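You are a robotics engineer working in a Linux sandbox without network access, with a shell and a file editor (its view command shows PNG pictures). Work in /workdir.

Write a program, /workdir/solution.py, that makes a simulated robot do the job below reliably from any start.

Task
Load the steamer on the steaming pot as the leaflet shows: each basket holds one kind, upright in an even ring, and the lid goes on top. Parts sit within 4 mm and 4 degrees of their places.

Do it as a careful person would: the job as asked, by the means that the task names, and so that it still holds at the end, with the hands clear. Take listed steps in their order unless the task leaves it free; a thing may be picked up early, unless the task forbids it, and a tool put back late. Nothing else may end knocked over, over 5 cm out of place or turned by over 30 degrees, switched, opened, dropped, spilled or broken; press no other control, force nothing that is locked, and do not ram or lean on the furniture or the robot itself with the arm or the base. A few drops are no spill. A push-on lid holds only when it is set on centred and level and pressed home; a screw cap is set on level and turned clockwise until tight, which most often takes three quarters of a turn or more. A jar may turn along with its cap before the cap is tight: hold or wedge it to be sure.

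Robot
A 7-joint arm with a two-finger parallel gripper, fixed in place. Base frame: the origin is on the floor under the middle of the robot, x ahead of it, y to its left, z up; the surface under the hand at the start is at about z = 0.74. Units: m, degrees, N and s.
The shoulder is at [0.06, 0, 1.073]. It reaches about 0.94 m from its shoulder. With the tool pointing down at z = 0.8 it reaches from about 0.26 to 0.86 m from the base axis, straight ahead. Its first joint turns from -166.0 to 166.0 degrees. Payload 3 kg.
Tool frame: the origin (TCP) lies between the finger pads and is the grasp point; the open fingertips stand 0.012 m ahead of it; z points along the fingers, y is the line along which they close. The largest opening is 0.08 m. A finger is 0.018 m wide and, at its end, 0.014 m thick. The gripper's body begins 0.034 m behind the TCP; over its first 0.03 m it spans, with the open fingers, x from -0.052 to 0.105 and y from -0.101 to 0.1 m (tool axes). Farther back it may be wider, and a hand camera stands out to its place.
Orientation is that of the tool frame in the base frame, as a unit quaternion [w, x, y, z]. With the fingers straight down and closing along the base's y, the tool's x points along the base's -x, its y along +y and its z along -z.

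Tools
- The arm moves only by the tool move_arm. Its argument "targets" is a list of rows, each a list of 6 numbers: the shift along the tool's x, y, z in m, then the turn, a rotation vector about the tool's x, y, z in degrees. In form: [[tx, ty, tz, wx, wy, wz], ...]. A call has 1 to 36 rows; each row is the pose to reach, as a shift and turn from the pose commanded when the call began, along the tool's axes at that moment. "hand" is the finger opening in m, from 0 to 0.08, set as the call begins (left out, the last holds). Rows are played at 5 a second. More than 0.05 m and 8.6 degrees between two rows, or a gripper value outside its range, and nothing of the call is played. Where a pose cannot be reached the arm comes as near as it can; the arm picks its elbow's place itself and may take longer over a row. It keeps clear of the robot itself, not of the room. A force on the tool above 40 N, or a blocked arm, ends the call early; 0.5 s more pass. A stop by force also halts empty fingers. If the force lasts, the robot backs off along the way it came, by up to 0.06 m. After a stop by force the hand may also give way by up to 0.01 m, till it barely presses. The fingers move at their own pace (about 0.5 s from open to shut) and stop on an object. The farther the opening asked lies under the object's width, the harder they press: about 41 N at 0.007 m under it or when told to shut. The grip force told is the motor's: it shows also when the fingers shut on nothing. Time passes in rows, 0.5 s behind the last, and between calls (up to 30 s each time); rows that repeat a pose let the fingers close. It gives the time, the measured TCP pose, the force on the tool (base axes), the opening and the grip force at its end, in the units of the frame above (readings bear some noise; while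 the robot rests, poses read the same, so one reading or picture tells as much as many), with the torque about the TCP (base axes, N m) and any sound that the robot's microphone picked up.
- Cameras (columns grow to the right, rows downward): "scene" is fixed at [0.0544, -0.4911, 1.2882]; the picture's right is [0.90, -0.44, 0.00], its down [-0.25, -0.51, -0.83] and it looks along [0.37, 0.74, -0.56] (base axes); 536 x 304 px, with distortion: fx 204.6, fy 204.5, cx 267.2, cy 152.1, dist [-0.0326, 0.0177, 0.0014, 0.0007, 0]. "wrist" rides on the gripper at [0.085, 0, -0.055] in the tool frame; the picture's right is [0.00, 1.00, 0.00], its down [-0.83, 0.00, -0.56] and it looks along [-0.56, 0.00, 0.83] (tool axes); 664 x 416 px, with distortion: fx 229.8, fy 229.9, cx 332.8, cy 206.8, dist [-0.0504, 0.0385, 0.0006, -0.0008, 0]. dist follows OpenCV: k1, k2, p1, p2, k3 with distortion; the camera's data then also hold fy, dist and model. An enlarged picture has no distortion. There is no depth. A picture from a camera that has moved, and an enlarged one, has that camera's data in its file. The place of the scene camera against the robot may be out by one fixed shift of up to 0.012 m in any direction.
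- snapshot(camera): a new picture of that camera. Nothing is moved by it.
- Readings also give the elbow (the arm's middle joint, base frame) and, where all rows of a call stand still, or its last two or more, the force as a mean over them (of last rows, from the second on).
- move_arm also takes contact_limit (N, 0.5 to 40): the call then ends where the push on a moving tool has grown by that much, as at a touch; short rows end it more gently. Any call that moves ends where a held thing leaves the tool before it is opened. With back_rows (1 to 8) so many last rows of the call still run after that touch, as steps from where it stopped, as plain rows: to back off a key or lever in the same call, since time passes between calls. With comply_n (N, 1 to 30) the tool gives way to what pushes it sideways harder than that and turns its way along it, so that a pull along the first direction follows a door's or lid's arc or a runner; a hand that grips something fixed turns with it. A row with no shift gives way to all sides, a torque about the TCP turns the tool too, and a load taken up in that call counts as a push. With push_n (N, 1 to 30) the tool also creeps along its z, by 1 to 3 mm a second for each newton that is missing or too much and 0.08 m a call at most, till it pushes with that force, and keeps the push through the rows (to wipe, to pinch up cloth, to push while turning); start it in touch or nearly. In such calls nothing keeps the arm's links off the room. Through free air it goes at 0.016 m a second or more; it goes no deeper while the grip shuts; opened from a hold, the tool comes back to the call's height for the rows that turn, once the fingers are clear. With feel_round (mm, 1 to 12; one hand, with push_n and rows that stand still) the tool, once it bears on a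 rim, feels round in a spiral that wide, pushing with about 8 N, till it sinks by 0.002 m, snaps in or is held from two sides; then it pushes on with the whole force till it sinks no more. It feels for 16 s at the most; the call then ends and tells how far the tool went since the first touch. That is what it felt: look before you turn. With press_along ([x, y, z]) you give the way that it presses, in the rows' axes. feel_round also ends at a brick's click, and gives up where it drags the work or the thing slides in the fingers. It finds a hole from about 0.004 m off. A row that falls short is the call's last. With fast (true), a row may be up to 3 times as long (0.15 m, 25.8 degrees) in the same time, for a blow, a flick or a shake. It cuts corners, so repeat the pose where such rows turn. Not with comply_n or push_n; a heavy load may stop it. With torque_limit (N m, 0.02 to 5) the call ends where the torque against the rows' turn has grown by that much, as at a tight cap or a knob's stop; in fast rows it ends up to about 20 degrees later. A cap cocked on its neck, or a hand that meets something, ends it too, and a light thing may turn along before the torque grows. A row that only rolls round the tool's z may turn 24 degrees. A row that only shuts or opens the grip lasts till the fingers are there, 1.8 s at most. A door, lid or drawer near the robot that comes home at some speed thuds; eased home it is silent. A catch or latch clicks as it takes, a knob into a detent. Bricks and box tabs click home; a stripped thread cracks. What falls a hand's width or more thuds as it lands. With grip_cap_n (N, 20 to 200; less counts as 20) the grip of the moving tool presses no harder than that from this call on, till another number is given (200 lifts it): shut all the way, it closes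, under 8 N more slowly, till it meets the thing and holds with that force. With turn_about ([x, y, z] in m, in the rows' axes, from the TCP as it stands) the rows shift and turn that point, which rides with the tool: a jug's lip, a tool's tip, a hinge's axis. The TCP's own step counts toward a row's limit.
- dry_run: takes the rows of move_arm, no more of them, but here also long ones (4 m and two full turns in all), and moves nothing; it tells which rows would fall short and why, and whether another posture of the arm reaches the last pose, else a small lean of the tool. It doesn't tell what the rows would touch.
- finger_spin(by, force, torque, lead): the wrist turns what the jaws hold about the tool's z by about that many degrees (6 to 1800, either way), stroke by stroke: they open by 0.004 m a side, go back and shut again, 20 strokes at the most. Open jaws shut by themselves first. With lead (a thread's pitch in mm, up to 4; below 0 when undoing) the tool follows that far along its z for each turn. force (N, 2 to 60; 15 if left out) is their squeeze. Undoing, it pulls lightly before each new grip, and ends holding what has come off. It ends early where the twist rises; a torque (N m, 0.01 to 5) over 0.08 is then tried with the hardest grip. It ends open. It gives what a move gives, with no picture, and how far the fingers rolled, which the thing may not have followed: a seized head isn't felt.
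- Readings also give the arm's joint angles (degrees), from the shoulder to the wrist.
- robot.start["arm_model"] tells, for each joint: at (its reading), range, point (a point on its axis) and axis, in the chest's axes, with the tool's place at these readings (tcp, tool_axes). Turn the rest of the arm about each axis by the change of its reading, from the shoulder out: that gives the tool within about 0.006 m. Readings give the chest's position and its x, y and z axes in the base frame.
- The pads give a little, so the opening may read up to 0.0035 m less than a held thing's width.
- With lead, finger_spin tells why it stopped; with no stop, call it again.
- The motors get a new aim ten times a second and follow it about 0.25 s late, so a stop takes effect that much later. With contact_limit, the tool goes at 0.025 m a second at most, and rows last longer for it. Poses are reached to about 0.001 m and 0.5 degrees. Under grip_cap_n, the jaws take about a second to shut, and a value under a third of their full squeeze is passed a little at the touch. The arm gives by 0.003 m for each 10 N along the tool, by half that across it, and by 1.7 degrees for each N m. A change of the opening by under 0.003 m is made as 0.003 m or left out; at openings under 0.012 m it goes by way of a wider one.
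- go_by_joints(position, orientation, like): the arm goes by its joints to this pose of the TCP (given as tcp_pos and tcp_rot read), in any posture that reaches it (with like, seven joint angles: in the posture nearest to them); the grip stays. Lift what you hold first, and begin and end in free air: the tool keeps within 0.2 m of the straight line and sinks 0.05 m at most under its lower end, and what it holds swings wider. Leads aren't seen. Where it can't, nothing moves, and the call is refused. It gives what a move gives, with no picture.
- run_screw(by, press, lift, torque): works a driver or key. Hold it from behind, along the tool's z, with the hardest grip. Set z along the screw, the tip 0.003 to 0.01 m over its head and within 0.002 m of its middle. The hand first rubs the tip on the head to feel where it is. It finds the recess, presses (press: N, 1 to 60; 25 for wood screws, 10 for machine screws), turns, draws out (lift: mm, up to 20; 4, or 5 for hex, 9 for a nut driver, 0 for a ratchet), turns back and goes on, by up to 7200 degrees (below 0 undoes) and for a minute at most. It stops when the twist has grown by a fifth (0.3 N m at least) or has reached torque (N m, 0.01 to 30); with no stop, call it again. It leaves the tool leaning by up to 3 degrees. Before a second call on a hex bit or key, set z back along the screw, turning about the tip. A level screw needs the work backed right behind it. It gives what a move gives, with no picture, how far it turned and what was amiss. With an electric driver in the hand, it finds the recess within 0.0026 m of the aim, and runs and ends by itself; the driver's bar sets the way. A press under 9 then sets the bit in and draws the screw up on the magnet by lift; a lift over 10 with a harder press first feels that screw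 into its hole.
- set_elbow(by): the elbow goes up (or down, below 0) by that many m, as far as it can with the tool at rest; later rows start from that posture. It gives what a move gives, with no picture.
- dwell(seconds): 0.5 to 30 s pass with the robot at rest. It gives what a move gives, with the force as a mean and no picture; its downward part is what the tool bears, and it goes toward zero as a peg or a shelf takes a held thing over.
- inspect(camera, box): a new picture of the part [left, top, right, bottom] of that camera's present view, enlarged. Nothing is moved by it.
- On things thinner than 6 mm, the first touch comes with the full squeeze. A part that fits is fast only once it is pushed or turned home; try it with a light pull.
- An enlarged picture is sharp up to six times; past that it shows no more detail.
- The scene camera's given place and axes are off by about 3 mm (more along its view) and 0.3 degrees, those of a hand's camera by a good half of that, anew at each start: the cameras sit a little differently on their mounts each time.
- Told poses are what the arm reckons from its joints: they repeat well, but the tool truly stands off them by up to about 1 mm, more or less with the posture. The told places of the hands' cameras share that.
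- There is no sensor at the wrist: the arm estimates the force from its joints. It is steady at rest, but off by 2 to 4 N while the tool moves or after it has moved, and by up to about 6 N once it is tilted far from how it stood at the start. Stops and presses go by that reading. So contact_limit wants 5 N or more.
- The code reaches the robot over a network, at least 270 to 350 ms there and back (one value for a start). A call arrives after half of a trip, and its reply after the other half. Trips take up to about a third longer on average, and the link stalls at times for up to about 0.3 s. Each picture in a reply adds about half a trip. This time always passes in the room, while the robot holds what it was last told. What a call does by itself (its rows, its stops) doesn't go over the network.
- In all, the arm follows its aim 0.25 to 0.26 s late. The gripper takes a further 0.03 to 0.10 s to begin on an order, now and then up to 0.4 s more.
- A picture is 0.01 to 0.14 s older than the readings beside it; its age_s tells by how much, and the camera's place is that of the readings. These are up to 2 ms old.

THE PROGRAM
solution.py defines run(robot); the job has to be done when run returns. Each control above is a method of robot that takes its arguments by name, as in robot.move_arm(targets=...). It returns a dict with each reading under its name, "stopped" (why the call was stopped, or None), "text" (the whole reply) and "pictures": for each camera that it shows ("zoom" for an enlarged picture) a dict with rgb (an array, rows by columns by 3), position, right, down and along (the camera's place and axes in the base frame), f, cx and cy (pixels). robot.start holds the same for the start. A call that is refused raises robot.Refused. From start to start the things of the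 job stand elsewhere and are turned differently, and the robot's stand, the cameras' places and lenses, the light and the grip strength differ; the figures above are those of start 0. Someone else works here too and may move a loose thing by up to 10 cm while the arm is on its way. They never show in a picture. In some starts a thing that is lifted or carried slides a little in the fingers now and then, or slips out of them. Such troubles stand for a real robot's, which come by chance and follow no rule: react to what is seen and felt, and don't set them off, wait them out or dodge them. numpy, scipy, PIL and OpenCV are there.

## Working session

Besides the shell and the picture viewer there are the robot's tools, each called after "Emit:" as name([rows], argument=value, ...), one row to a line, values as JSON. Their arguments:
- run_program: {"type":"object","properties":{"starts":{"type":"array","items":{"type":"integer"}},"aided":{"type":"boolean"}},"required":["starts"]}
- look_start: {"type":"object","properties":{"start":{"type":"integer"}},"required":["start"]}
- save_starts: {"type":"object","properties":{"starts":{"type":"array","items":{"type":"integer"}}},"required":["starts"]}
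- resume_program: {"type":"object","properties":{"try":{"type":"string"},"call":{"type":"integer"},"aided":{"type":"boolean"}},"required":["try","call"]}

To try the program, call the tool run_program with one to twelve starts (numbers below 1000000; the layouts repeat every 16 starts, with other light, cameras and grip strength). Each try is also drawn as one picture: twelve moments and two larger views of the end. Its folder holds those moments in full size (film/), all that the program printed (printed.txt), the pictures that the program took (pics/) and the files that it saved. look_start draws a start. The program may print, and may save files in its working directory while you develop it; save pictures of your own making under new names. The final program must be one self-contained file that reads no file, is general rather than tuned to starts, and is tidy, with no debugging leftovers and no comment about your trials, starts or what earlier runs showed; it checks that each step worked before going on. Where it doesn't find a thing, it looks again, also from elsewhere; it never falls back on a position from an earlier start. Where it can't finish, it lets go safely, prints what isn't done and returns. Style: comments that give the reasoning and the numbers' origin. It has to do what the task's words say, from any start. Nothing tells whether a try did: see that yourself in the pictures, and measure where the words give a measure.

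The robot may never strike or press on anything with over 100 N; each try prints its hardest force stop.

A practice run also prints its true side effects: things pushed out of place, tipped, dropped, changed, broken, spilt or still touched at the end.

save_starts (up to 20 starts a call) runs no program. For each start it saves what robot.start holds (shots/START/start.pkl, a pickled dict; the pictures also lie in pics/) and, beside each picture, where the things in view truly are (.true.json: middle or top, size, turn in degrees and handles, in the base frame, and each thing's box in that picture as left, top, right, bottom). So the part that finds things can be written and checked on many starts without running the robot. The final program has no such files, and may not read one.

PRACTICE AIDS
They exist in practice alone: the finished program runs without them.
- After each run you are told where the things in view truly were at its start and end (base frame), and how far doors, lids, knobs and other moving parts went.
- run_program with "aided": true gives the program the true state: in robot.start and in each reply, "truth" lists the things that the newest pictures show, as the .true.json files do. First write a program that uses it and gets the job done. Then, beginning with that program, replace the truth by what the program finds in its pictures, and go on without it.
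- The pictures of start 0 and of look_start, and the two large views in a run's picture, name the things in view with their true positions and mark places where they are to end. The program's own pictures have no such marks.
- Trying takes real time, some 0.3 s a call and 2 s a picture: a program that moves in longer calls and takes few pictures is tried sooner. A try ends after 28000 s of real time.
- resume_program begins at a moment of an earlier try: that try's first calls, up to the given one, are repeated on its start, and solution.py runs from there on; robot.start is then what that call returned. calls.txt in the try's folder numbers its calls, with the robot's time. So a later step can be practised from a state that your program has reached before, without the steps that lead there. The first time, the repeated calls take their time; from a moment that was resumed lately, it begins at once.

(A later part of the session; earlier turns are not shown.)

```bash
cd /workdir && wc -l src/*.py && cat src/p1_head.py src/p2_arm.py
```

```text
  343 src/p1_head.py
  188 src/p2_arm.py
  379 src/p3_see.py
  342 src/p4_scene.py
  652 src/p5_job.py
 1904 total
"""Load the bamboo steamer on the steaming pot as its leaflet shows.

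The leaflet's steps: a basket on the pot, 4 white buns, a basket, 4 green dumplings, a basket,
5 yellow dumplings, the lid.

All parts are solids of revolution, so one method measures them all: edges in the wrist camera's
pictures are planes that touch the part, and the part's pose is fitted to these planes.  Each part
is measured before it is gripped, again in the hand just above its place, and again once it is
let go; what does not sit right is taken up and set again.

Lengths are in m and angles in degrees.  A tool pose is [x, y, z, yaw, pitch, roll]: all angles
zero is fingers down with the camera on the -x side, and a positive pitch raises the camera.
"""
import contextlib
import copy
import itertools
from dataclasses import dataclass, replace
from functools import lru_cache, partial

import cv2
import numpy as np
from scipy.optimize import linear_sum_assignment
from scipy.spatial import cKDTree
from scipy.spatial.transform import Rotation
from scipy.stats import qmc

MM = 0.001
UP = np.array([0.0, 0.0, 1.0])


class Setback(Exception):
    """A step did not work out; the job looks again and goes on from what it then sees."""


# ---------------------------------------------------------------------------------------------
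# The parts
# ---------------------------------------------------------------------------------------------

@dataclass(frozen=True)
class Colour:
    """A material's (log red/green, log blue/green), which runs along a line as the light varies."""
    start: tuple
    end: tuple
    spread: float
    darkest: float = 0.0    # least log brightness; it tells neutral things from black ones

    def likeness(self, seen):
        """From 0 to 1, for samples of (log brightness, log red/green, log blue/green)."""
        line = np.subtract(self.end, self.start)
        off = seen[..., 1:] - self.start
        off = off - np.clip(off @ line / (line @ line), 0, 1)[..., None] * line
        like = 1 / (1 + ((off ** 2).sum(axis=-1) / self.spread ** 2) ** 2)
        return np.nan_to_num(like * np.clip((seen[..., 0] - self.darkest) / 0.3, 0, 1))


# Colours as the wrist camera shows them once its cast is taken out against the blue table top.
TABLE_HUE = (-0.19, 0.18)
TABLE = Colour((-0.15, 0.14), (-0.28, 0.27), 0.06)
SLATE = Colour((-0.02, 0.04), (-0.07, 0.09), 0.05)
STEEL = Colour((-0.02, 0.05), (0.05, 0.0), 0.08, darkest=4.0)
DOUGH = Colour((-0.02, 0.02), (0.08, -0.12), 0.08, darkest=3.3)
BAMBOO = Colour((0.14, -0.26), (0.36, -0.60), 0.10)
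FILLING = Colour((0.14, -0.52), (0.32, -0.33), 0.10)


@dataclass(frozen=True, eq=False)
class Kind:
    """Shape and colour of a part, which is a solid of revolution about its axis."""
    name: str
    colour: Colour
    radius: float
    height: float
    solid: np.ndarray       # rings (inner and outer radius, bottom, top) that the hand must avoid
    outline: tuple = ()     # a dumpling's convex pieces, as (radius, height) nodes
    rims: tuple = ()        # circles (radius, height, +1 for an outer edge or -1 for an inner one)
    waist: float = 0.0      # height of a dumpling's widest part
    grip: float = 0.0       # opening that holds a dumpling with about 2 N; other parts get it all
    tipping: float = 0.0    # tilt from which a dumpling still rights itself, by its outline
    lying: float = 0.0      # tilt at which it comes to rest otherwise


def mm(*rows):
    return np.array(rows, float) * MM


# Sizes are measured on enlarged pictures of the parts.  Soft food keeps a dent from 7 N on; the
# grips press with a third of that, which is still several times a dumpling's weight.
BUN = (mm((15.6, 0), (19.4, 3.2), (21, 8.3), (20.1, 15.4), (17.2, 20.5), (11.6, 25.7), (5.7, 28.6)),
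       mm((5.6, 29), (4, 32)))
WHITE = Kind("white bun", DOUGH, 21 * MM, 32 * MM, mm((0, 21, 0, 21), (0, 13, 0, 32)),
             outline=BUN, waist=11 * MM, grip=37 * MM, tipping=68, lying=135)
GREEN = Kind("green dumpling", Colour((-0.29, -0.55), (-0.24, -0.90), 0.15), 19 * MM, 29 * MM,
             WHITE.solid * 19 / 21, outline=tuple(piece * 19 / 21 for piece in BUN),
             waist=10.5 * MM, grip=34 * MM, tipping=68, lying=135)
YELLOW = Kind("yellow dumpling", Colour((0.15, -0.70), (0.26, -1.35), 0.10), 15.5 * MM, 31 * MM,
              mm((0, 15.5, 0, 31)),
              outline=(mm((12.3, 0), (15.1, 4), (15.6, 12.5), (15.1, 17.7), (13.8, 23)),
                       mm((14, 22.8), (15.6, 27.9), (0, 31))),
              waist=12 * MM, grip=28 * MM, tipping=32, lying=90)
POT = Kind("pot", STEEL, 82 * MM, 60 * MM, mm((0, 76, 0, 60), (0, 82, 54, 60)),
           rims=((81.6 * MM, 59.5 * MM, 1),))
BASKET = Kind("basket", BAMBOO, 79 * MM, 56 * MM, mm((73, 79, 0, 56), (0, 79, 0, 12)),
              rims=((72.8 * MM, 56 * MM, -1), (79 * MM, 56 * MM, 1)))
LID = Kind("lid", BAMBOO, 81 * MM, 58 * MM, mm((0, 81, 0, 26), (0, 55, 0, 34), (0, 14, 0, 58)),
           rims=((80 * MM, 22 * MM, 1),))
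DUMPLINGS = (WHITE, GREEN, YELLOW)

FOOT_DEPTH = 8 * MM         # the foot ring of a basket or the lid sinks this far into its seat
BASKET_FLOOR = 12 * MM      # top of the slats over the basket's foot
BASKET_INNER = 73 * MM
SLAT_PITCH = 14 * MM
HANDLE_HEIGHT = 42 * MM
HANDLE_HALF_LENGTH = 22 * MM
SLATE_THICKNESS = 10 * MM
TABLE_HEIGHT = 0.74         # as told; the pot's rim gives the exact figure
SQUARE = 0.25               # sine of the 15 degrees within which pads meet a dumpling square
UPRIGHT = 12.0              # a dumpling on level ground either stands or leans far more than this

# From the leaflet's drawings, scaled by the basket's width: the slats run along the pot's handle
# bars, and piece i of n stands 41 mm from the middle, (i + 1/2) / n of a turn from the slats.
LAYERS = ((WHITE, 4), (GREEN, 4), (YELLOW, 5))
RING_RADIUS = 41 * MM


@dataclass(eq=False)
class Thing:
    """A part and where it is: the middle of its underside, its axis and its slats' direction."""
    kind: Kind
    foot: np.ndarray
    axis: np.ndarray
    turn: float = 0.0
    score: float = 1.0      # how plainly it showed in the survey

    def at(self, height):
        return self.foot + height * self.axis

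    @property
    def middle(self):
        return self.at(0.45 * self.kind.height)

    @property
    def tilt(self):
        return angle_between(self.axis, UP)

    def extent(self, direction):
        """How far a dumpling reaches from its foot along a unit direction."""
        return support(np.vstack(self.kind.outline), direction @ self.axis)

    def width(self, direction):
        """A dumpling's width between pads that close along that direction.  If they meet it
        nearly square to its axis, they turn it square."""
        if abs(direction @ self.axis) < SQUARE:
            return 2 * self.kind.radius
        return self.extent(direction) + self.extent(-direction)

    @property
    def lowest(self):
        return self.foot[2] - self.extent(-UP)

    def circle(self, radius, height, count):
        """Points of a circle about the axis, and the outward direction at each."""
        first, second = across(self.axis)
        outward = heading(np.arange(count) * 360 / count)[:, :2] @ [first, second]
        return self.at(height) + radius * outward, outward

    def nudged(self, change):
        """The same part, shifted by three numbers and tipped about its middle by two more."""
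        first, second = across(self.axis)
        axis = unit(self.axis + change[3] * first + change[4] * second)
        return replace(self, axis=axis, foot=self.middle + change[:3] - 0.45 * self.kind.height * axis)

    def distance(self, points):
        """How far points lie from the part; below zero inside it."""
        height = (points - self.foot) @ self.axis
        radius = np.linalg.norm(points - self.foot - height[..., None] * self.axis, axis=-1)
        return np.min([beyond(np.maximum(radius - outer, inner - radius if inner else -1),
                              np.maximum(height - top, bottom - height))
                       for inner, outer, bottom, top in self.kind.solid], axis=0)

    def hull(self, margin=0.0):
        """Points round the part's outside."""
        return np.vstack([self.circle(outer + margin, height, 24)[0]
                          for _, outer, bottom, top in self.kind.solid
                          for height in (bottom, top + margin)])

    def convex_pieces(self):
        """Hulls that fill the part; a basket counts as 36 lengths of wall."""
        if self.kind is not BASKET:
            return [self.hull()]
        corners = np.array([self.circle(radius, height, 36)[0] for height in (0, BASKET.height)
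                            for radius in (BASKET_INNER, BASKET.radius)])
        return [corners[:, [i - 1, i]].reshape(-1, 3) for i in range(36)]

    def moved(self, shift=0.0, rotation=np.eye(3)):
        """The same part after the rigid motion p -> rotation p + shift."""
        return replace(self, foot=rotation @ self.foot + shift, axis=rotation @ self.axis)


# ---------------------------------------------------------------------------------------------
# Geometry
# ---------------------------------------------------------------------------------------------

DOWN = np.diag([-1.0, 1.0, -1.0])
SHOULDER = np.array([0.06, 0.0, 1.073])


def unit(v):
    return v / np.linalg.norm(v, axis=-1, keepdims=True)


def heading(degrees):
    """Level unit vector(s) at that angle from the base's x."""
    a = np.radians(degrees)
    return np.stack([np.cos(a), np.sin(a), np.zeros_like(a)], axis=-1)


def bearing(v):
    return np.degrees(np.arctan2(v[1], v[0]))


def azimuth(point):
    return bearing(point[:3] - SHOULDER)


def wrap(degrees, period=360.0):
    return (degrees + period / 2) % period - period / 2


def apart(a, b):
    """Level distance between two points."""
    return float(np.hypot(a[0] - b[0], a[1] - b[1]))


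def angle_between(a, b):
    return float(np.degrees(np.arccos(np.clip(a @ b, -1.0, 1.0))))


def across(axis):
    """Two unit vectors at right angles to the axis and to each other."""
    first = unit(np.cross(axis, np.eye(3)[np.argmin(np.abs(axis))]))
    return first, np.cross(axis, first)


def beyond(*excesses):
    """Distance from a box, given how far a point lies past it along each of its axes."""
    return (np.sqrt(sum(np.maximum(excess, 0) ** 2 for excess in excesses))
            + np.minimum(np.max(excesses, axis=0), 0))


def support(outline, cosine):
    """Reach of a convex solid of revolution along directions with that cosine to its axis."""
    cosine = np.asarray(cosine)[..., None]
    sine = np.sqrt(np.maximum(1.0 - cosine ** 2, 0.0))
    return (outline[:, 0] * sine + outline[:, 1] * cosine).max(axis=-1)


def axes_of(pose):
    """Tool axes (as columns) of one pose or of an array of poses."""
    return Rotation.from_euler("ZYX", np.asarray(pose)[..., 3:], degrees=True).as_matrix() @ DOWN


def make_pose(position, yaw, pitch=0.0, roll=0.0):
    return np.array([*position, yaw, pitch, roll], float)


def pose_from(position, axes, near_yaw):
    yaw, pitch, roll = Rotation.from_matrix(axes @ DOWN).as_euler("ZYX", degrees=True)
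    return make_pose(position, near_yaw + wrap(yaw - near_yaw), pitch, roll)


def shifted(pose, shift):
    return pose + np.r_[shift, 0.0, 0.0, 0.0]


def backed(pose, distance):
    return shifted(pose, -distance * axes_of(pose)[:, 2])


def into_tool(thing, pose):
    axes = axes_of(pose)
    return replace(thing.moved(-axes.T @ pose[:3], axes.T), turn=thing.turn - pose[3])


def out_of_tool(thing, pose):
    return replace(thing.moved(pose[:3], axes_of(pose)), turn=thing.turn + pose[3])


def leeway(x, y, z, axes=np.eye(3)):
    """Three spans, given in mm, as vectors along these axes."""
    return mm(x, y, z)[:, None] * axes.T


def spread_points(count, dimensions):
    """Evenly scattered points in the cube from -1 to 1, the first of them its middle."""
    points = 2 * qmc.Halton(dimensions, scramble=False).random(count) - 1
    points[0] = 0.0
    return points


def search(score, centre, spans, count=600, rounds=4):
    """The best of ever narrower scatters about a centre; score takes all trials at once."""
    centre, spans = np.array(centre, float), np.array(spans, float)
    scatter = spread_points(count, len(centre))
    for _ in range(rounds):
        trials = centre + spans * scatter
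        centre = trials[np.argmax(score(trials))]
        spans = spans * min(0.5, 3 * count ** (-1 / len(centre)))
    return centre


def least_squares(residuals, start, scale, rounds=12):
    """Gauss-Newton with Cauchy weights, so that stray edges count for little.

    residuals(x) gives the measured misfits (softened beyond scale) and the prior ones (not
    softened, in units of their spread).  Gives the best x and its cost.
    """
    def both(x):
        measured, prior = residuals(x)
        return np.r_[measured / scale, prior], len(measured)

    def cost(r, n):
        return np.log1p(r[:n] ** 2).sum() + (r[n:] ** 2).sum()

    x = np.array(start, float)
    r, n = both(x)
    for _ in range(rounds):
        weight = np.r_[1 / (1 + r[:n] ** 2), np.ones(len(r) - n)]
        slope = np.stack([(both(x + 1e-5 * e)[0] - r) / 1e-5 for e in np.eye(len(x))], axis=1)
        normal = slope.T @ (weight[:, None] * slope)
        step = -np.linalg.solve(normal + 1e-4 * np.diag(np.diag(normal)) + 1e-6 * np.eye(len(x)),
                                slope.T @ (weight * r))
        for share in (1.5, 1.0, 0.4, 0.1):
            trial = both(x + share * step)[0]
            if cost(trial, n) < cost(r, n):
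                break
        gain = cost(r, n) - cost(trial, n)
        if gain > 0:
            x, r = x + share * step, trial
        if gain < 0.01:
            break
    return x, cost(r, n)


# ---------------------------------------------------------------------------------------------
# The arm
# ---------------------------------------------------------------------------------------------

# Joint 7 lets the tool's yaw run from 111 degrees under the arm's azimuth to 217 over it; the
# elbow's swing uses up to 20 of these.
YAW_RANGE = (-92.0, 198.0)
# The wrist's middle lies 0.207 m behind the TCP and 0.088 m toward the elbow.  Its distance from
# the shoulder runs from 0.20 m (arm folded) to 0.719 m (arm stretched).
WRIST_BACK, WRIST_SIDE = 0.207, 0.088
WRIST_REACH = (0.215, 0.712)
# The forearm bulges to one side of the wrist.  Balls of 55 mm radius fill it: each lies so far
# along joint 6's axis, and so far toward the elbow.
FOREARM = mm((0, 0), (45, 0), (85, 0), (80, 55), (75, 110), (50, 165), (0, 220), (0, 280))
FOREARM_RADIUS = 55 * MM


def yaws_at(position, yaw, period=360.0):
    """The values of that yaw, give or take whole periods, that joint 7 allows at a position."""
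    first = azimuth(position) + YAW_RANGE[0]
    return np.arange(first + (yaw - first) % period, azimuth(position) + YAW_RANGE[1], period)


def block(x, y, z, spacing):
    """Points over the faces of a box with these ranges, all in mm."""
    sides = [np.linspace(low, high, int(np.ceil((high - low) / spacing)) + 1) for low, high in (x, y, z)]
    points = np.stack(np.meshgrid(*sides), axis=-1).reshape(-1, 3)
    return points[((points == points.min(axis=0)) | (points == points.max(axis=0))).any(axis=1)] * MM


def hand_pieces(opening):
    """Points over the hand in tool axes, from the task's figures and from pictures of it."""
    tip = block((-9.5, 9.5), (0, 14), (-5, 12), 7)
    root = block((-10.5, 10.5), (0, 14), (-35, -5), 7)
    root[:, 1] += np.interp(root[:, 2], mm(-21, -5), mm(12, 0))     # it bends outward
    fingers = [(piece + [0, opening / 2, 0]) * [1, side, 1] for piece in (tip, root) for side in (-1, 1)]
    neck = np.vstack([Thing(POT, np.zeros(3), UP).circle(50 * MM, z, 12)[0]
                      for z in mm(-110, -140, -170, -200, -230, -260)])
    return [*fingers, block((-21, 21), (-103, 103), (-100, -35), 14),
            block((-53, -25), (-25, 25), (-90, -35), 14),
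            block((25, 112), (-20, 20), (-85, -42), 14), neck]


@lru_cache(maxsize=64)
def hand_points(opening):
    return np.vstack(hand_pieces(opening))


def subdivide(poses, step, turn):
    """Poses along the straight legs between the given ones, without the first."""
    path = []
    for a, b in zip(poses, poses[1:]):
        change = np.abs(b - a)
        count = max(np.linalg.norm(change[:3]) / step, change[3:].sum() / turn)
        count = int(np.ceil(count - 1e-6))
        path += [a + (b - a) * (i + 1) / count for i in range(count)]
    return path


class Arm:
    """Moves the tool along poses and knows which poses the joints allow."""

    def __init__(self, robot):
        self.robot = robot
        self.model = {key: np.array(value) for key, value in robot.start["arm_model"].items()}
        self.chest = np.array(robot.start["chest position"])
        self.note(robot.start, 0.0)

    def note(self, reading, near_yaw=None):
        """Keep a reading.  Each move is reckoned from the measured pose, so errors do not add up."""
        w, x, y, z = reading["tcp_rot"]
        self.pose = pose_from(reading["tcp_pos"], Rotation.from_quat([x, y, z, w]).as_matrix(),
                              self.pose[3] if near_yaw is None else near_yaw)
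        self.reading, self.opening = reading, reading["finger_gap"]

    @property
    def squeeze(self):
        """The force on what is between the fingers.  Fingers shut on nothing press too, but a
        basket's wall keeps them 5 mm apart."""
        return self.reading["grip_force"] if self.opening > 2.5 * MM else 0.0

    def follow(self, poses, step=0.035, **options):
        """Go through the poses, by that step in each row.  Gives why a call stopped, or None."""
        path = subdivide([self.pose, *poses], step, 7.0) or [self.pose]
        alarms = 0
        while path:
            # 22 rows of 7 degrees keep each row's rotation vector short of the wrap at 180.
            rows, start = np.array(path[:22]), self.pose
            axes = axes_of(start)
            turns = Rotation.from_matrix(axes.T @ axes_of(rows)).as_rotvec(degrees=True)
            targets = np.c_[(rows[:, :3] - start[:3]) @ axes, turns]
            self.note(self.robot.move_arm(targets=targets.tolist(), **options))
            # Poses are reached to 1 mm and 0.5 degrees, and a long way adds up to 1 per cent.
            errors = np.linalg.norm((rows - self.pose) / [MM, MM, MM, 0.5, 0.5, 0.5], axis=1)
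            stopped = self.reading["stopped"]
            if stopped and "left the tool" in stopped and self.opening > 2.5 * MM and alarms < 5:
                # A soft thing that gives in the grip raises this alarm too; the caller checks.
                alarms += 1
                path = subdivide([self.pose, *path[errors.argmin():]], step, 7.0) or [self.pose]
            elif stopped or errors[-1] > 4 + 10 * np.linalg.norm(targets[-1, :3]) + len(rows) / 10:
                return stopped or "it fell short"
            else:
                path = path[len(rows):]
        return None

    def swing(self, pose):
        """Go to a pose in free air by the joints, which also brings the elbow back up."""
        x, y, z, w = Rotation.from_matrix(axes_of(pose)).as_quat()
        self.note(self.robot.go_by_joints(position=pose[:3].tolist(), orientation=[w, x, y, z],
                                          like=self.joints_for(pose).tolist()), pose[3])
        if self.reading["stopped"]:
            raise Setback(f"the arm stopped: {self.reading['stopped']}")

    def hand(self, opening):
        """Set the opening.  The jaws can pass their aim for a moment: by 7 mm at full strength,
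        which dents a dumpling, but by only 3 mm under the lowest cap.  So the cap is lifted only
        to shut them on a basket or the lid."""
        self.note(self.robot.move_arm(targets=[[0.0] * 6], hand=float(min(opening, 0.08)),
                                      grip_cap_n=20 if opening > 0 else 200))

    def settle(self):
        self.note(self.robot.dwell(seconds=0.5))

    def raise_elbow(self):
        """Turns about the base leave the elbow swung out; bring it back up before work."""
        if abs(self.reading["joint angles"][2]) > 22:
            self.note(self.robot.set_elbow(by=0.1))

    def forward(self, joints):
        """TCP, tool axes, and each joint's point and axis, at these joint angles."""
        model = self.model
        turns = Rotation.from_rotvec(model["axis"] * (joints - model["at"])[:, None],
                                     degrees=True).as_matrix()
        rotation, shift = np.eye(3), self.chest
        points, axes = [], []
        for turn, point, axis in zip(turns, model["point"], model["axis"]):
            points.append(rotation @ point + shift)
            axes.append(rotation @ axis)
            rotation = rotation @ turn
            shift = points[-1] - rotation @ point
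        return (rotation @ model["tcp"] + shift, rotation @ model["tool_axes"].T,
                np.array(points), np.array(axes))

    def joints_for(self, pose):
        """Joint angles with the elbow up that bring the tool to that pose, or as near as can be."""
        goal = axes_of(pose)
        facing = azimuth(pose[:3] - WRIST_BACK * goal[:, 2])
        joints = np.array([facing, 15.0, 0.0, 120.0, 0.0, 45.0, facing - pose[3]])
        mobility = np.array([1.0, 1.0, 0.15, 1.0, 1.0, 1.0, 1.0])     # the elbow swings last
        for _ in range(25):
            tcp, axes, points, joint_axes = self.forward(joints)
            error = np.r_[pose[:3] - tcp, 0.3 * Rotation.from_matrix(goal @ axes.T).as_rotvec()]
            if np.abs(error).max() < 0.5 * MM:
                break
            slope = np.vstack([np.cross(joint_axes, tcp - points).T, 0.3 * joint_axes.T]) * mobility
            step = mobility * (slope.T @ np.linalg.solve(slope @ slope.T + 2e-4 * np.eye(6), error))
            joints = joints + np.degrees(step) * min(1.0, 0.5 / np.abs(step).max())
        return joints

    def posture(self, pose):
        """The middles of balls that fill the forearm at that pose, or None if it is out of reach."""
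        if np.linalg.norm(backed(pose, WRIST_BACK)[:3] - SHOULDER) > WRIST_REACH[1] + WRIST_SIDE:
            return None
        joints, limits = self.joints_for(pose), self.model["range"]
        tcp, tool, points, axes = self.forward(joints)
        free = np.minimum(joints - limits[:, 0], limits[:, 1] - joints)
        if not (np.linalg.norm(tcp - pose[:3]) < 1 * MM
                and WRIST_REACH[0] < np.linalg.norm(points[5] - SHOULDER) < WRIST_REACH[1]
                and free[3] > 1.5 and np.delete(free, 3).min() > 8 and abs(joints[4]) < 110):
            return None
        balls = points[5] + FOREARM @ [axes[5], unit(points[3] - points[5])]
        # The arm picks its elbow's place itself, which turns the wrist about the tool a little.
        swings = Rotation.from_rotvec(np.outer([-20, 0, 20], tool[:, 2]), degrees=True).as_matrix()
        return tcp + ((balls - tcp) @ swings).reshape(-1, 3)


def within_reach(pose):
    """The pose, shifted toward or away from the base just enough for an easy reach."""
    outward = heading(azimuth(pose))
    finger = axes_of(pose)[:, 2]
    wrist = pose[:3] - WRIST_BACK * finger - WRIST_SIDE * unit(outward - (outward @ finger) * finger)
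    rise, out = wrist[2] - SHOULDER[2], (wrist - SHOULDER) @ outward
    # However high the wrist is, it stays 0.22 m out, so that the hand clears the upper arm.
    nearest = max(np.sqrt(max((WRIST_REACH[0] + 0.03) ** 2 - rise ** 2, 0.0)), 0.22)
    farthest = np.sqrt(max((WRIST_REACH[1] - 0.015) ** 2 - rise ** 2, 0.0))
    return shifted(pose, outward * (np.clip(out, nearest, farthest) - out))
```

```bash
cd /workdir && cat src/p3_see.py
```

```text
# ---------------------------------------------------------------------------------------------
# Measuring parts in pictures
# ---------------------------------------------------------------------------------------------

def log_colours(rgb):
    """(log brightness, log red/green, log blue/green); adding 8 keeps the grain of black quiet."""
    smooth = cv2.GaussianBlur(np.asarray(rgb, np.float32), (0, 0), 0.7) + 8
    logs = np.log(smooth)
    return np.dstack([np.log(smooth.mean(axis=2)), logs[..., 0] - logs[..., 1],
                      logs[..., 2] - logs[..., 1]])


def look_up(image, pixels):
    """Interpolated values at (column, row) places of any array shape; NaN outside the image."""
    flat = np.clip(pixels.reshape(-1, 2), -9, 9999).astype(np.float32)
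    grid = np.pad(flat, ((0, -len(flat) % 1024), (0, 0))).reshape(-1, 1024, 2)
    values = cv2.remap(image, grid, None, cv2.INTER_LINEAR, borderValue=(np.nan,) * 3)
    return values.reshape(-1, *image.shape[2:])[:len(flat)].reshape(*pixels.shape[:-1],
                                                                    *image.shape[2:])


class Picture:
    """A picture of the wrist camera, with the place from which it was taken."""

    def __init__(self, data, pose):
        self.pose = pose
        self.colours = log_colours(data["rgb"])
        self.told_origin = np.array(data["position"], float)
        left, _, right = np.linalg.svd([data["right"], data["down"], data["along"]])
        self.told_axes = left @ right
        self.origin, self.axes = self.told_origin, self.told_axes
        self.focal = np.array([data["f"], data.get("fy", data["f"])])
        self.centre = np.array([data["cx"], data["cy"]])
        self.lens = data.get("dist", np.zeros(5))

    def remount(self, mount):
        """Allow for the camera sitting off its told place: a shift and a turn in tool axes."""
        tool = axes_of(self.pose)
        self.origin = self.told_origin + tool @ mount[:3]
        self.axes = self.told_axes @ Rotation.from_rotvec(tool @ mount[3:]).as_matrix().T

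    def project(self, points):
        local = (points - self.origin) @ self.axes.T
        flat = np.clip(local[..., :2] / np.maximum(local[..., 2:], 1e-4), -3, 3)
        k1, k2, p1, p2, k3 = self.lens
        x, y = flat[..., 0], flat[..., 1]
        r2 = np.minimum(x * x + y * y, 3.5)         # a little more than in the picture's corners
        gain = 1 + r2 * (k1 + r2 * (k2 + r2 * k3))
        bent = np.stack([x * gain + 2 * p1 * x * y + p2 * (r2 + 2 * x * x),
                         y * gain + 2 * p2 * x * y + p1 * (r2 + 2 * y * y)], axis=-1)
        return self.centre + self.focal * bent

    def sample(self, points):
        return look_up(self.colours, self.project(points))

    def covered_by(self, hulls):
        """The pixels that convex bodies cover; each is given by points round it."""
        mask = np.zeros(self.colours.shape[:2], np.uint8)
        for points in hulls:
            cv2.fillConvexPoly(mask, cv2.convexHull(self.project(points).astype(np.int32)), 1)
        return mask

    def without(self, hulls, margin=0):
        """A copy that leaves out what these bodies cover, and so many pixels round it."""
        hidden = cv2.dilate(self.covered_by(hulls), np.ones((2 * margin + 1,) * 2))
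        rest = copy.copy(self)
        rest.colours = np.where(hidden[..., None], np.float32(np.nan), self.colours)
        return rest


def edge_strength(colour, face, beyond):
    """Contrast from a face of that colour to what lies beyond.  Rims and buns face the light, so
    only a fall in brightness counts; but the leaflet is whiter still than a white bun."""
    change = np.nan_to_num(face - beyond)
    change[..., 0] = np.maximum(0.5 * change[..., 0], -0.3 * change[..., 0] * (colour is DOUGH))
    return np.linalg.norm(change, axis=-1) * colour.likeness(face)


def find_edges(picture, colour, starts, directions, length):
    """Up to three edges along each line that runs out from a face of that colour.

    Gives their places, for the lines that have any; a line's best edge fills its unused slots.
    """
    if not len(starts):
        return np.zeros((0, 3, 3)), np.zeros(0, bool)
    along = np.arange(0, length, 0.25 * MM)
    points = starts[:, None] + along[:, None] * directions[:, None]
    seen = picture.sample(points)
    strength = edge_strength(colour, seen[:, :-5], seen[:, 5:])
    strength = cv2.GaussianBlur(strength, (5, 1), 1.0)
    peaks = np.where(strength == cv2.dilate(strength, np.ones((1, 7))), strength, 0)
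    peaks[:, [0, -1]] = 0
    order = np.argsort(-peaks, axis=1)[:, :3]
    heights = np.take_along_axis(peaks, order, axis=1)
    # The grain alone gives strengths of up to 0.03.
    order = np.where(heights > np.maximum(0.04, 0.35 * heights[:, :1]), order, order[:, :1])
    found = heights[:, 0] > 0.04
    places = starts[:, None] + (along[order] + 0.625 * MM)[..., None] * directions[:, None]
    return places[found], found


def nearest(misfits):
    """For each line, the misfit of the edge that suits best."""
    return np.take_along_axis(misfits, np.abs(misfits).argmin(axis=1)[:, None], axis=1)[:, 0]


class Silhouette:
    """The edges round a dumpling in one picture, on a plane that faces the camera."""
    LINES = 72
    NORMALS = heading(np.arange(0, 360, 3.0))[:, :2].T
    RING = heading(np.arange(0, 360, 10.0))[:, :2]

    def __init__(self, picture, guess):
        self.origin = picture.origin
        self.distance = np.linalg.norm(guess.middle - self.origin)
        self.sight = unit(guess.middle - self.origin)
        self.plane = np.array(across(self.sight))
        outward = heading(np.arange(self.LINES) * 360 / self.LINES)[:, :2] @ self.plane
        radius = guess.kind.radius
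        outward = outward[np.isfinite(picture.sample(guess.middle + radius * outward)[:, 0])]
        self.lines = max(len(outward), self.LINES // 3)
        places, _ = find_edges(picture, guess.kind.colour, guess.middle + 0.25 * radius * outward,
                               outward, 1.1 * radius + 10 * MM)
        self.reach = self.flatten(places) @ self.NORMALS

    def flatten(self, points):
        rays = points - self.origin
        return rays @ self.plane.T * (self.distance / (rays @ self.sight))[..., None]

    def misfits(self, thing):
        """How far outside the dumpling's outline the edges lie."""
        ring = self.RING @ across(thing.axis)
        gaps = []
        for piece in thing.kind.outline:
            points = thing.foot + piece[:, 1, None, None] * thing.axis + piece[:, 0, None, None] * ring
            outline = (self.flatten(points.reshape(-1, 3)) @ self.NORMALS).max(axis=0)
            gaps.append((self.reach - outline).max(axis=-1))
        return nearest(np.min(gaps, axis=0))


class Rim:
    """The edges along one circle of the pot, a basket or the lid in one picture."""
    LINES = 120

    def __init__(self, picture, guess, rim, width):
        self.picture, self.rim = picture, rim
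        points, outward, normals = self.lines_of(picture, guess, rim, self.LINES)
        shown = np.isfinite(picture.sample(points)[:, 0])
        points, outward, normals = points[shown], outward[shown], normals[shown]
        self.lines = max(len(points), self.LINES // 5)
        places, found = find_edges(picture, guess.kind.colour, points - width * normals, normals,
                                   2 * width)
        self.rays = (places - picture.origin) @ picture.axes.T
        self.shortening = np.abs((outward * normals).sum(axis=1))[found, None]

    @staticmethod
    def lines_of(picture, thing, rim, count):
        """Points of the circle, and the directions off its face as the camera sees them."""
        radius, height, side = rim
        points, outward = thing.circle(radius, height, count)
        normals = unit(np.cross(np.cross(thing.axis, outward), points - picture.origin))
        return points, outward, side * normals * np.sign((normals * outward).sum(axis=1))[:, None]

    def misfits(self, thing):
        """How far outside the circle the edges lie, square to the line of sight."""
        radius, height, _ = self.rim
        rays = self.rays @ self.picture.axes
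        start = self.picture.origin - thing.at(height)
        hits = start - rays * ((start @ thing.axis) / (rays @ thing.axis))[..., None]
        return nearest((np.linalg.norm(hits, axis=-1) - radius) * self.shortening)


def fit(edge_sets, guess, prior, scale):
    """The pose that suits the edges and the prior misfits best, and its cost."""
    def residuals(change):
        thing = guess.nudged(change)
        return np.concatenate([edges.misfits(thing) for edges in edge_sets]), prior(thing)

    change, cost = least_squares(residuals, np.zeros(5), scale)
    return guess.nudged(change), cost


def agreement(edge_sets, thing):
    """The share of lines with an edge within 1 mm of where the part has it, in the worst view."""
    return min((np.abs(edges.misfits(thing)) < 1 * MM).sum() / edges.lines for edges in edge_sets)


def near(guess, spans, tip):
    """Prior misfits for a pose within about that leeway and that many degrees of a guess."""
    measure = np.linalg.inv(spans)
    return lambda thing: np.r_[(thing.middle - guess.middle) @ measure,
                               (thing.axis - guess.axis) / np.radians(tip)]


def fit_dumpling(pictures, guess, prior):
    """Follow a dumpling from a guess that is out by up to half its radius."""
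    thing = guess
    for scale in (3 * MM, 1.2 * MM, 0.5 * MM):
        edge_sets = [Silhouette(picture, thing) for picture in pictures]
        thing, _ = fit(edge_sets, thing, prior, scale)
    return thing, agreement(edge_sets, thing)


def centred(pictures, guess, spans):
    """The guess, shifted within that leeway to where the dumpling's colour ends all round it."""
    kind = guess.kind

    def score(shares):
        middles, total = guess.middle + shares @ spans, 0.0
        for picture in pictures:
            out = kind.radius * Silhouette.RING[::2] @ across(unit(guess.middle - picture.origin))
            outside = picture.sample(middles[:, None] + 1.4 * out)
            strength = [edge_strength(kind.colour, picture.sample(middles[:, None] + share * out), outside)
                        for share in (0.55, 0.8)]
            total = total + np.minimum(strength, 0.3).mean(axis=(0, 2))
        return total

    return guess.moved(search(score, np.zeros(3), np.ones(3), rounds=2) @ spans)


def wrong_way_up(pictures, thing):
    """The open dumpling's outline is nearly the same both ways up, but its filling shows on top."""
    if thing.kind is not YELLOW:
        return 0.0
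    wrong = 0.0
    for picture in pictures:
        facing = unit(picture.origin - thing.middle) @ thing.axis
        height, colour = (28 * MM, FILLING) if facing > 0 else (0.0, YELLOW.colour)
        like = colour.likeness(picture.sample(thing.circle(6 * MM, height, 12)[0])).mean()
        wrong += np.clip(2 * abs(facing), 0, 1) * (1 - like)
    return wrong


def find_dumpling(pictures, guess, ground_under):
    """A dumpling's pose in two or more pictures, whichever way it lies.

    A bun's outline changes little as it tips, even end over end, but its middle rises by up to
    10 mm; so it is held to rest on the ground.  ground_under(point) gives that ground's least
    and greatest height.
    """
    kind = guess.kind

    def posed(middle, axis):
        return Thing(kind, middle - 0.45 * kind.height * axis, axis)

    def gap(thing):
        return thing.lowest - np.clip(thing.lowest, ground[0] - 1 * MM, ground[1] + 1 * MM)

    def resting_near(start, tip):
        prior = near(start, leeway(10, 10, 10), tip)
        return lambda thing: np.r_[prior(thing), gap(thing) / (0.3 * MM)]

    def cost(thing, scale):
        misfits = np.concatenate([edges.misfits(thing) for edges in edge_sets])
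        return (np.log1p((misfits / scale) ** 2).sum() / max(len(misfits), 1)
                + 0.5 * wrong_way_up(pictures, thing))

    afloat = centred(pictures, posed(guess.middle, UP), leeway(18, 18, 10))
    afloat, agreed_afloat = fit_dumpling(pictures, afloat, near(afloat, leeway(10, 10, 10), 0.3))
    ground = ground_under(afloat.middle)
    edge_sets = [Silhouette(picture, afloat) for picture in pictures]

    heights, turns = spread_points(200, 2).T
    axes = heading(180 * turns) * np.sqrt(1 - heights ** 2)[:, None] + heights[:, None] * UP
    trials = [posed(afloat.middle, axis) for axis in [UP, *axes]]
    standing, *trials = [trial.moved(-gap(trial) * UP) for trial in trials]
    starts = []
    for trial in sorted(trials, key=lambda thing: cost(thing, 1.5 * MM)):
        if len(starts) < 6 and all(angle_between(trial.axis, s.axis) > 35 for s in starts):
            starts.append(trial)
    fits = [fit(edge_sets, start, resting_near(start, 60), 0.7 * MM)[0] for start in starts]
    best = min(fits, key=lambda thing: cost(thing, 0.5 * MM))
    standing, _ = fit(edge_sets, standing, resting_near(standing, 0.3), 0.5 * MM)
    if best.tilt < UPRIGHT or cost(standing, 0.5 * MM) < cost(best, 0.5 * MM) + 0.05:
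        best, agreed = standing, agreement(edge_sets, standing)
    else:
        best, agreed = fit_dumpling(pictures, best, resting_near(best, 60))
    # One that has fallen onto others does not touch the ground.
    return (afloat, agreed_afloat) if agreed_afloat > agreed + 0.3 else (best, agreed)


def find_round(pictures, guess, spans, tip):
    """The pose of the pot, a basket or the lid, within that leeway and that tip of a guess."""
    kind = guess.kind
    lines = [(picture, *Rim.lines_of(picture, guess, rim, 40))
             for picture in pictures for rim in kind.rims]
    tips = np.array(across(guess.axis))

    def score(changes):
        # The same small motions as in nudged, for all trials at once.
        turns = np.cross(guess.axis, changes[:, 3:] @ tips)[:, None]
        total = 0.0
        for picture, points, _, normals in lines:
            moved = points + changes[:, None, :3] @ spans + np.cross(turns, points - guess.middle)
            strength = edge_strength(kind.colour, picture.sample(moved - 1.5 * MM * normals),
                                     picture.sample(moved + 1.5 * MM * normals))
            total = total + np.minimum(strength, 0.25).mean(axis=1)
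        return total

    change = search(score, np.zeros(5), [1, 1, 1, *np.radians([tip, tip])], 2500)
    thing = guess.nudged(np.r_[change[:3] @ spans, change[3:]])
    for width, scale in ((4 * MM, 1 * MM), (2.5 * MM, 0.4 * MM)):
        edge_sets = [Rim(picture, thing, rim, width) for picture in pictures for rim in kind.rims]
        thing, _ = fit(edge_sets, thing, near(guess, spans / 4, tip / 4), scale)
    return thing, agreement(edge_sets, thing)


def slat_direction(pictures, basket):
    """The bearing of a basket's slats (either way along them), and how plainly they show."""
    grid = np.mgrid[-56:57, -56:57].reshape(2, -1).T * MM
    grid = grid[np.linalg.norm(grid, axis=1) < 56 * MM]
    level = unit(np.eye(3)[:2] - basket.axis[:2, None] * basket.axis)
    points = basket.at(BASKET_FLOOR) + grid @ level
    views = []
    for picture in pictures:
        rays = picture.origin - points
        at_rim = points + rays * ((BASKET.height - BASKET_FLOOR) / (rays @ basket.axis))[:, None]
        brightness = picture.sample(points)[:, 0]
        seen = np.isfinite(brightness) & (
            np.linalg.norm(at_rim - basket.at(BASKET.height), axis=1) < BASKET_INNER - 3 * MM)
        if seen.any():
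            views.append((grid[seen], brightness[seen] - brightness[seen].mean()))

    def stripes(turns):
        waves = 2j * np.pi / SLAT_PITCH * heading(turns[:, 0] + 90)[:, :2].T
        return sum((np.abs(shade @ np.exp(where @ waves)) + np.abs(shade @ np.exp(2 * where @ waves)))
                   / len(grid) for where, shade in views) + 0 * turns[:, 0]

    turn = search(stripes, [0.0], [90.0], count=64, rounds=3)
    return turn[0], stripes(turn[None])[0] / len(pictures)


def handle_direction(pictures, pot):
    """The bearing of the pot's handle bars: each is a U whose legs stand out square to it."""
    legs = [(side * HANDLE_HALF_LENGTH, out) for side in (-1, 1) for out in mm(88, 91, 94, 97)]
    legs = np.array(legs + [(-x, -y) for x, y in legs])

    def on_steel(turns):
        along, out = heading(turns), heading(turns + 90)
        points = pot.at(HANDLE_HEIGHT) + legs[:, :1] * along + legs[:, 1:] * out
        total = 0.0
        for picture in pictures:
            for side in (-1, 1):        # the bars are 6.5 mm thick
                strength = edge_strength(STEEL, picture.sample(points + side * 2.2 * MM * along),
                                         picture.sample(points + side * 4.4 * MM * along))
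                total = total + np.minimum(strength, 0.3).mean(axis=1)
        return total

    return search(on_steel, [0.0], [90.0], count=512, rounds=2)[0]


def calibrate(pictures, pot):
    """The camera's error on its mount and the pot's place, from views of its rim from all sides.

    The mount is out by about 1.7 mm and 0.17 degrees, and the table is within about 2 mm of its
    told height.  The edges of one picture share the arm's own error, so the priors weigh more
    than these spreads alone would make them.
    """
    mount = np.zeros(6)
    for picture in pictures:
        picture.remount(mount)
    edge_sets = [Rim(picture, find_round([picture], pot, leeway(15, 15, 4), 0.2)[0], POT.rims[0], 3 * MM)
                 for picture in pictures]

    def residuals(x):
        for picture in pictures:
            picture.remount(x[3:])
        thing = pot.moved(x[:3])
        prior = np.r_[(thing.foot[2] - TABLE_HEIGHT) / (2 * MM), x[3:6] / (1.7 * MM),
                      x[6:] / np.radians(0.17)]
        return np.concatenate([edges.misfits(thing) for edges in edge_sets]), 3 * prior

    x = np.zeros(9)
    for scale in (3 * MM, 0.6 * MM):
        x, _ = least_squares(residuals, x, scale, rounds=25)
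    residuals(x)
    return x[3:], pot.moved(x[:3]), agreement(edge_sets, pot.moved(x[:3]))
```

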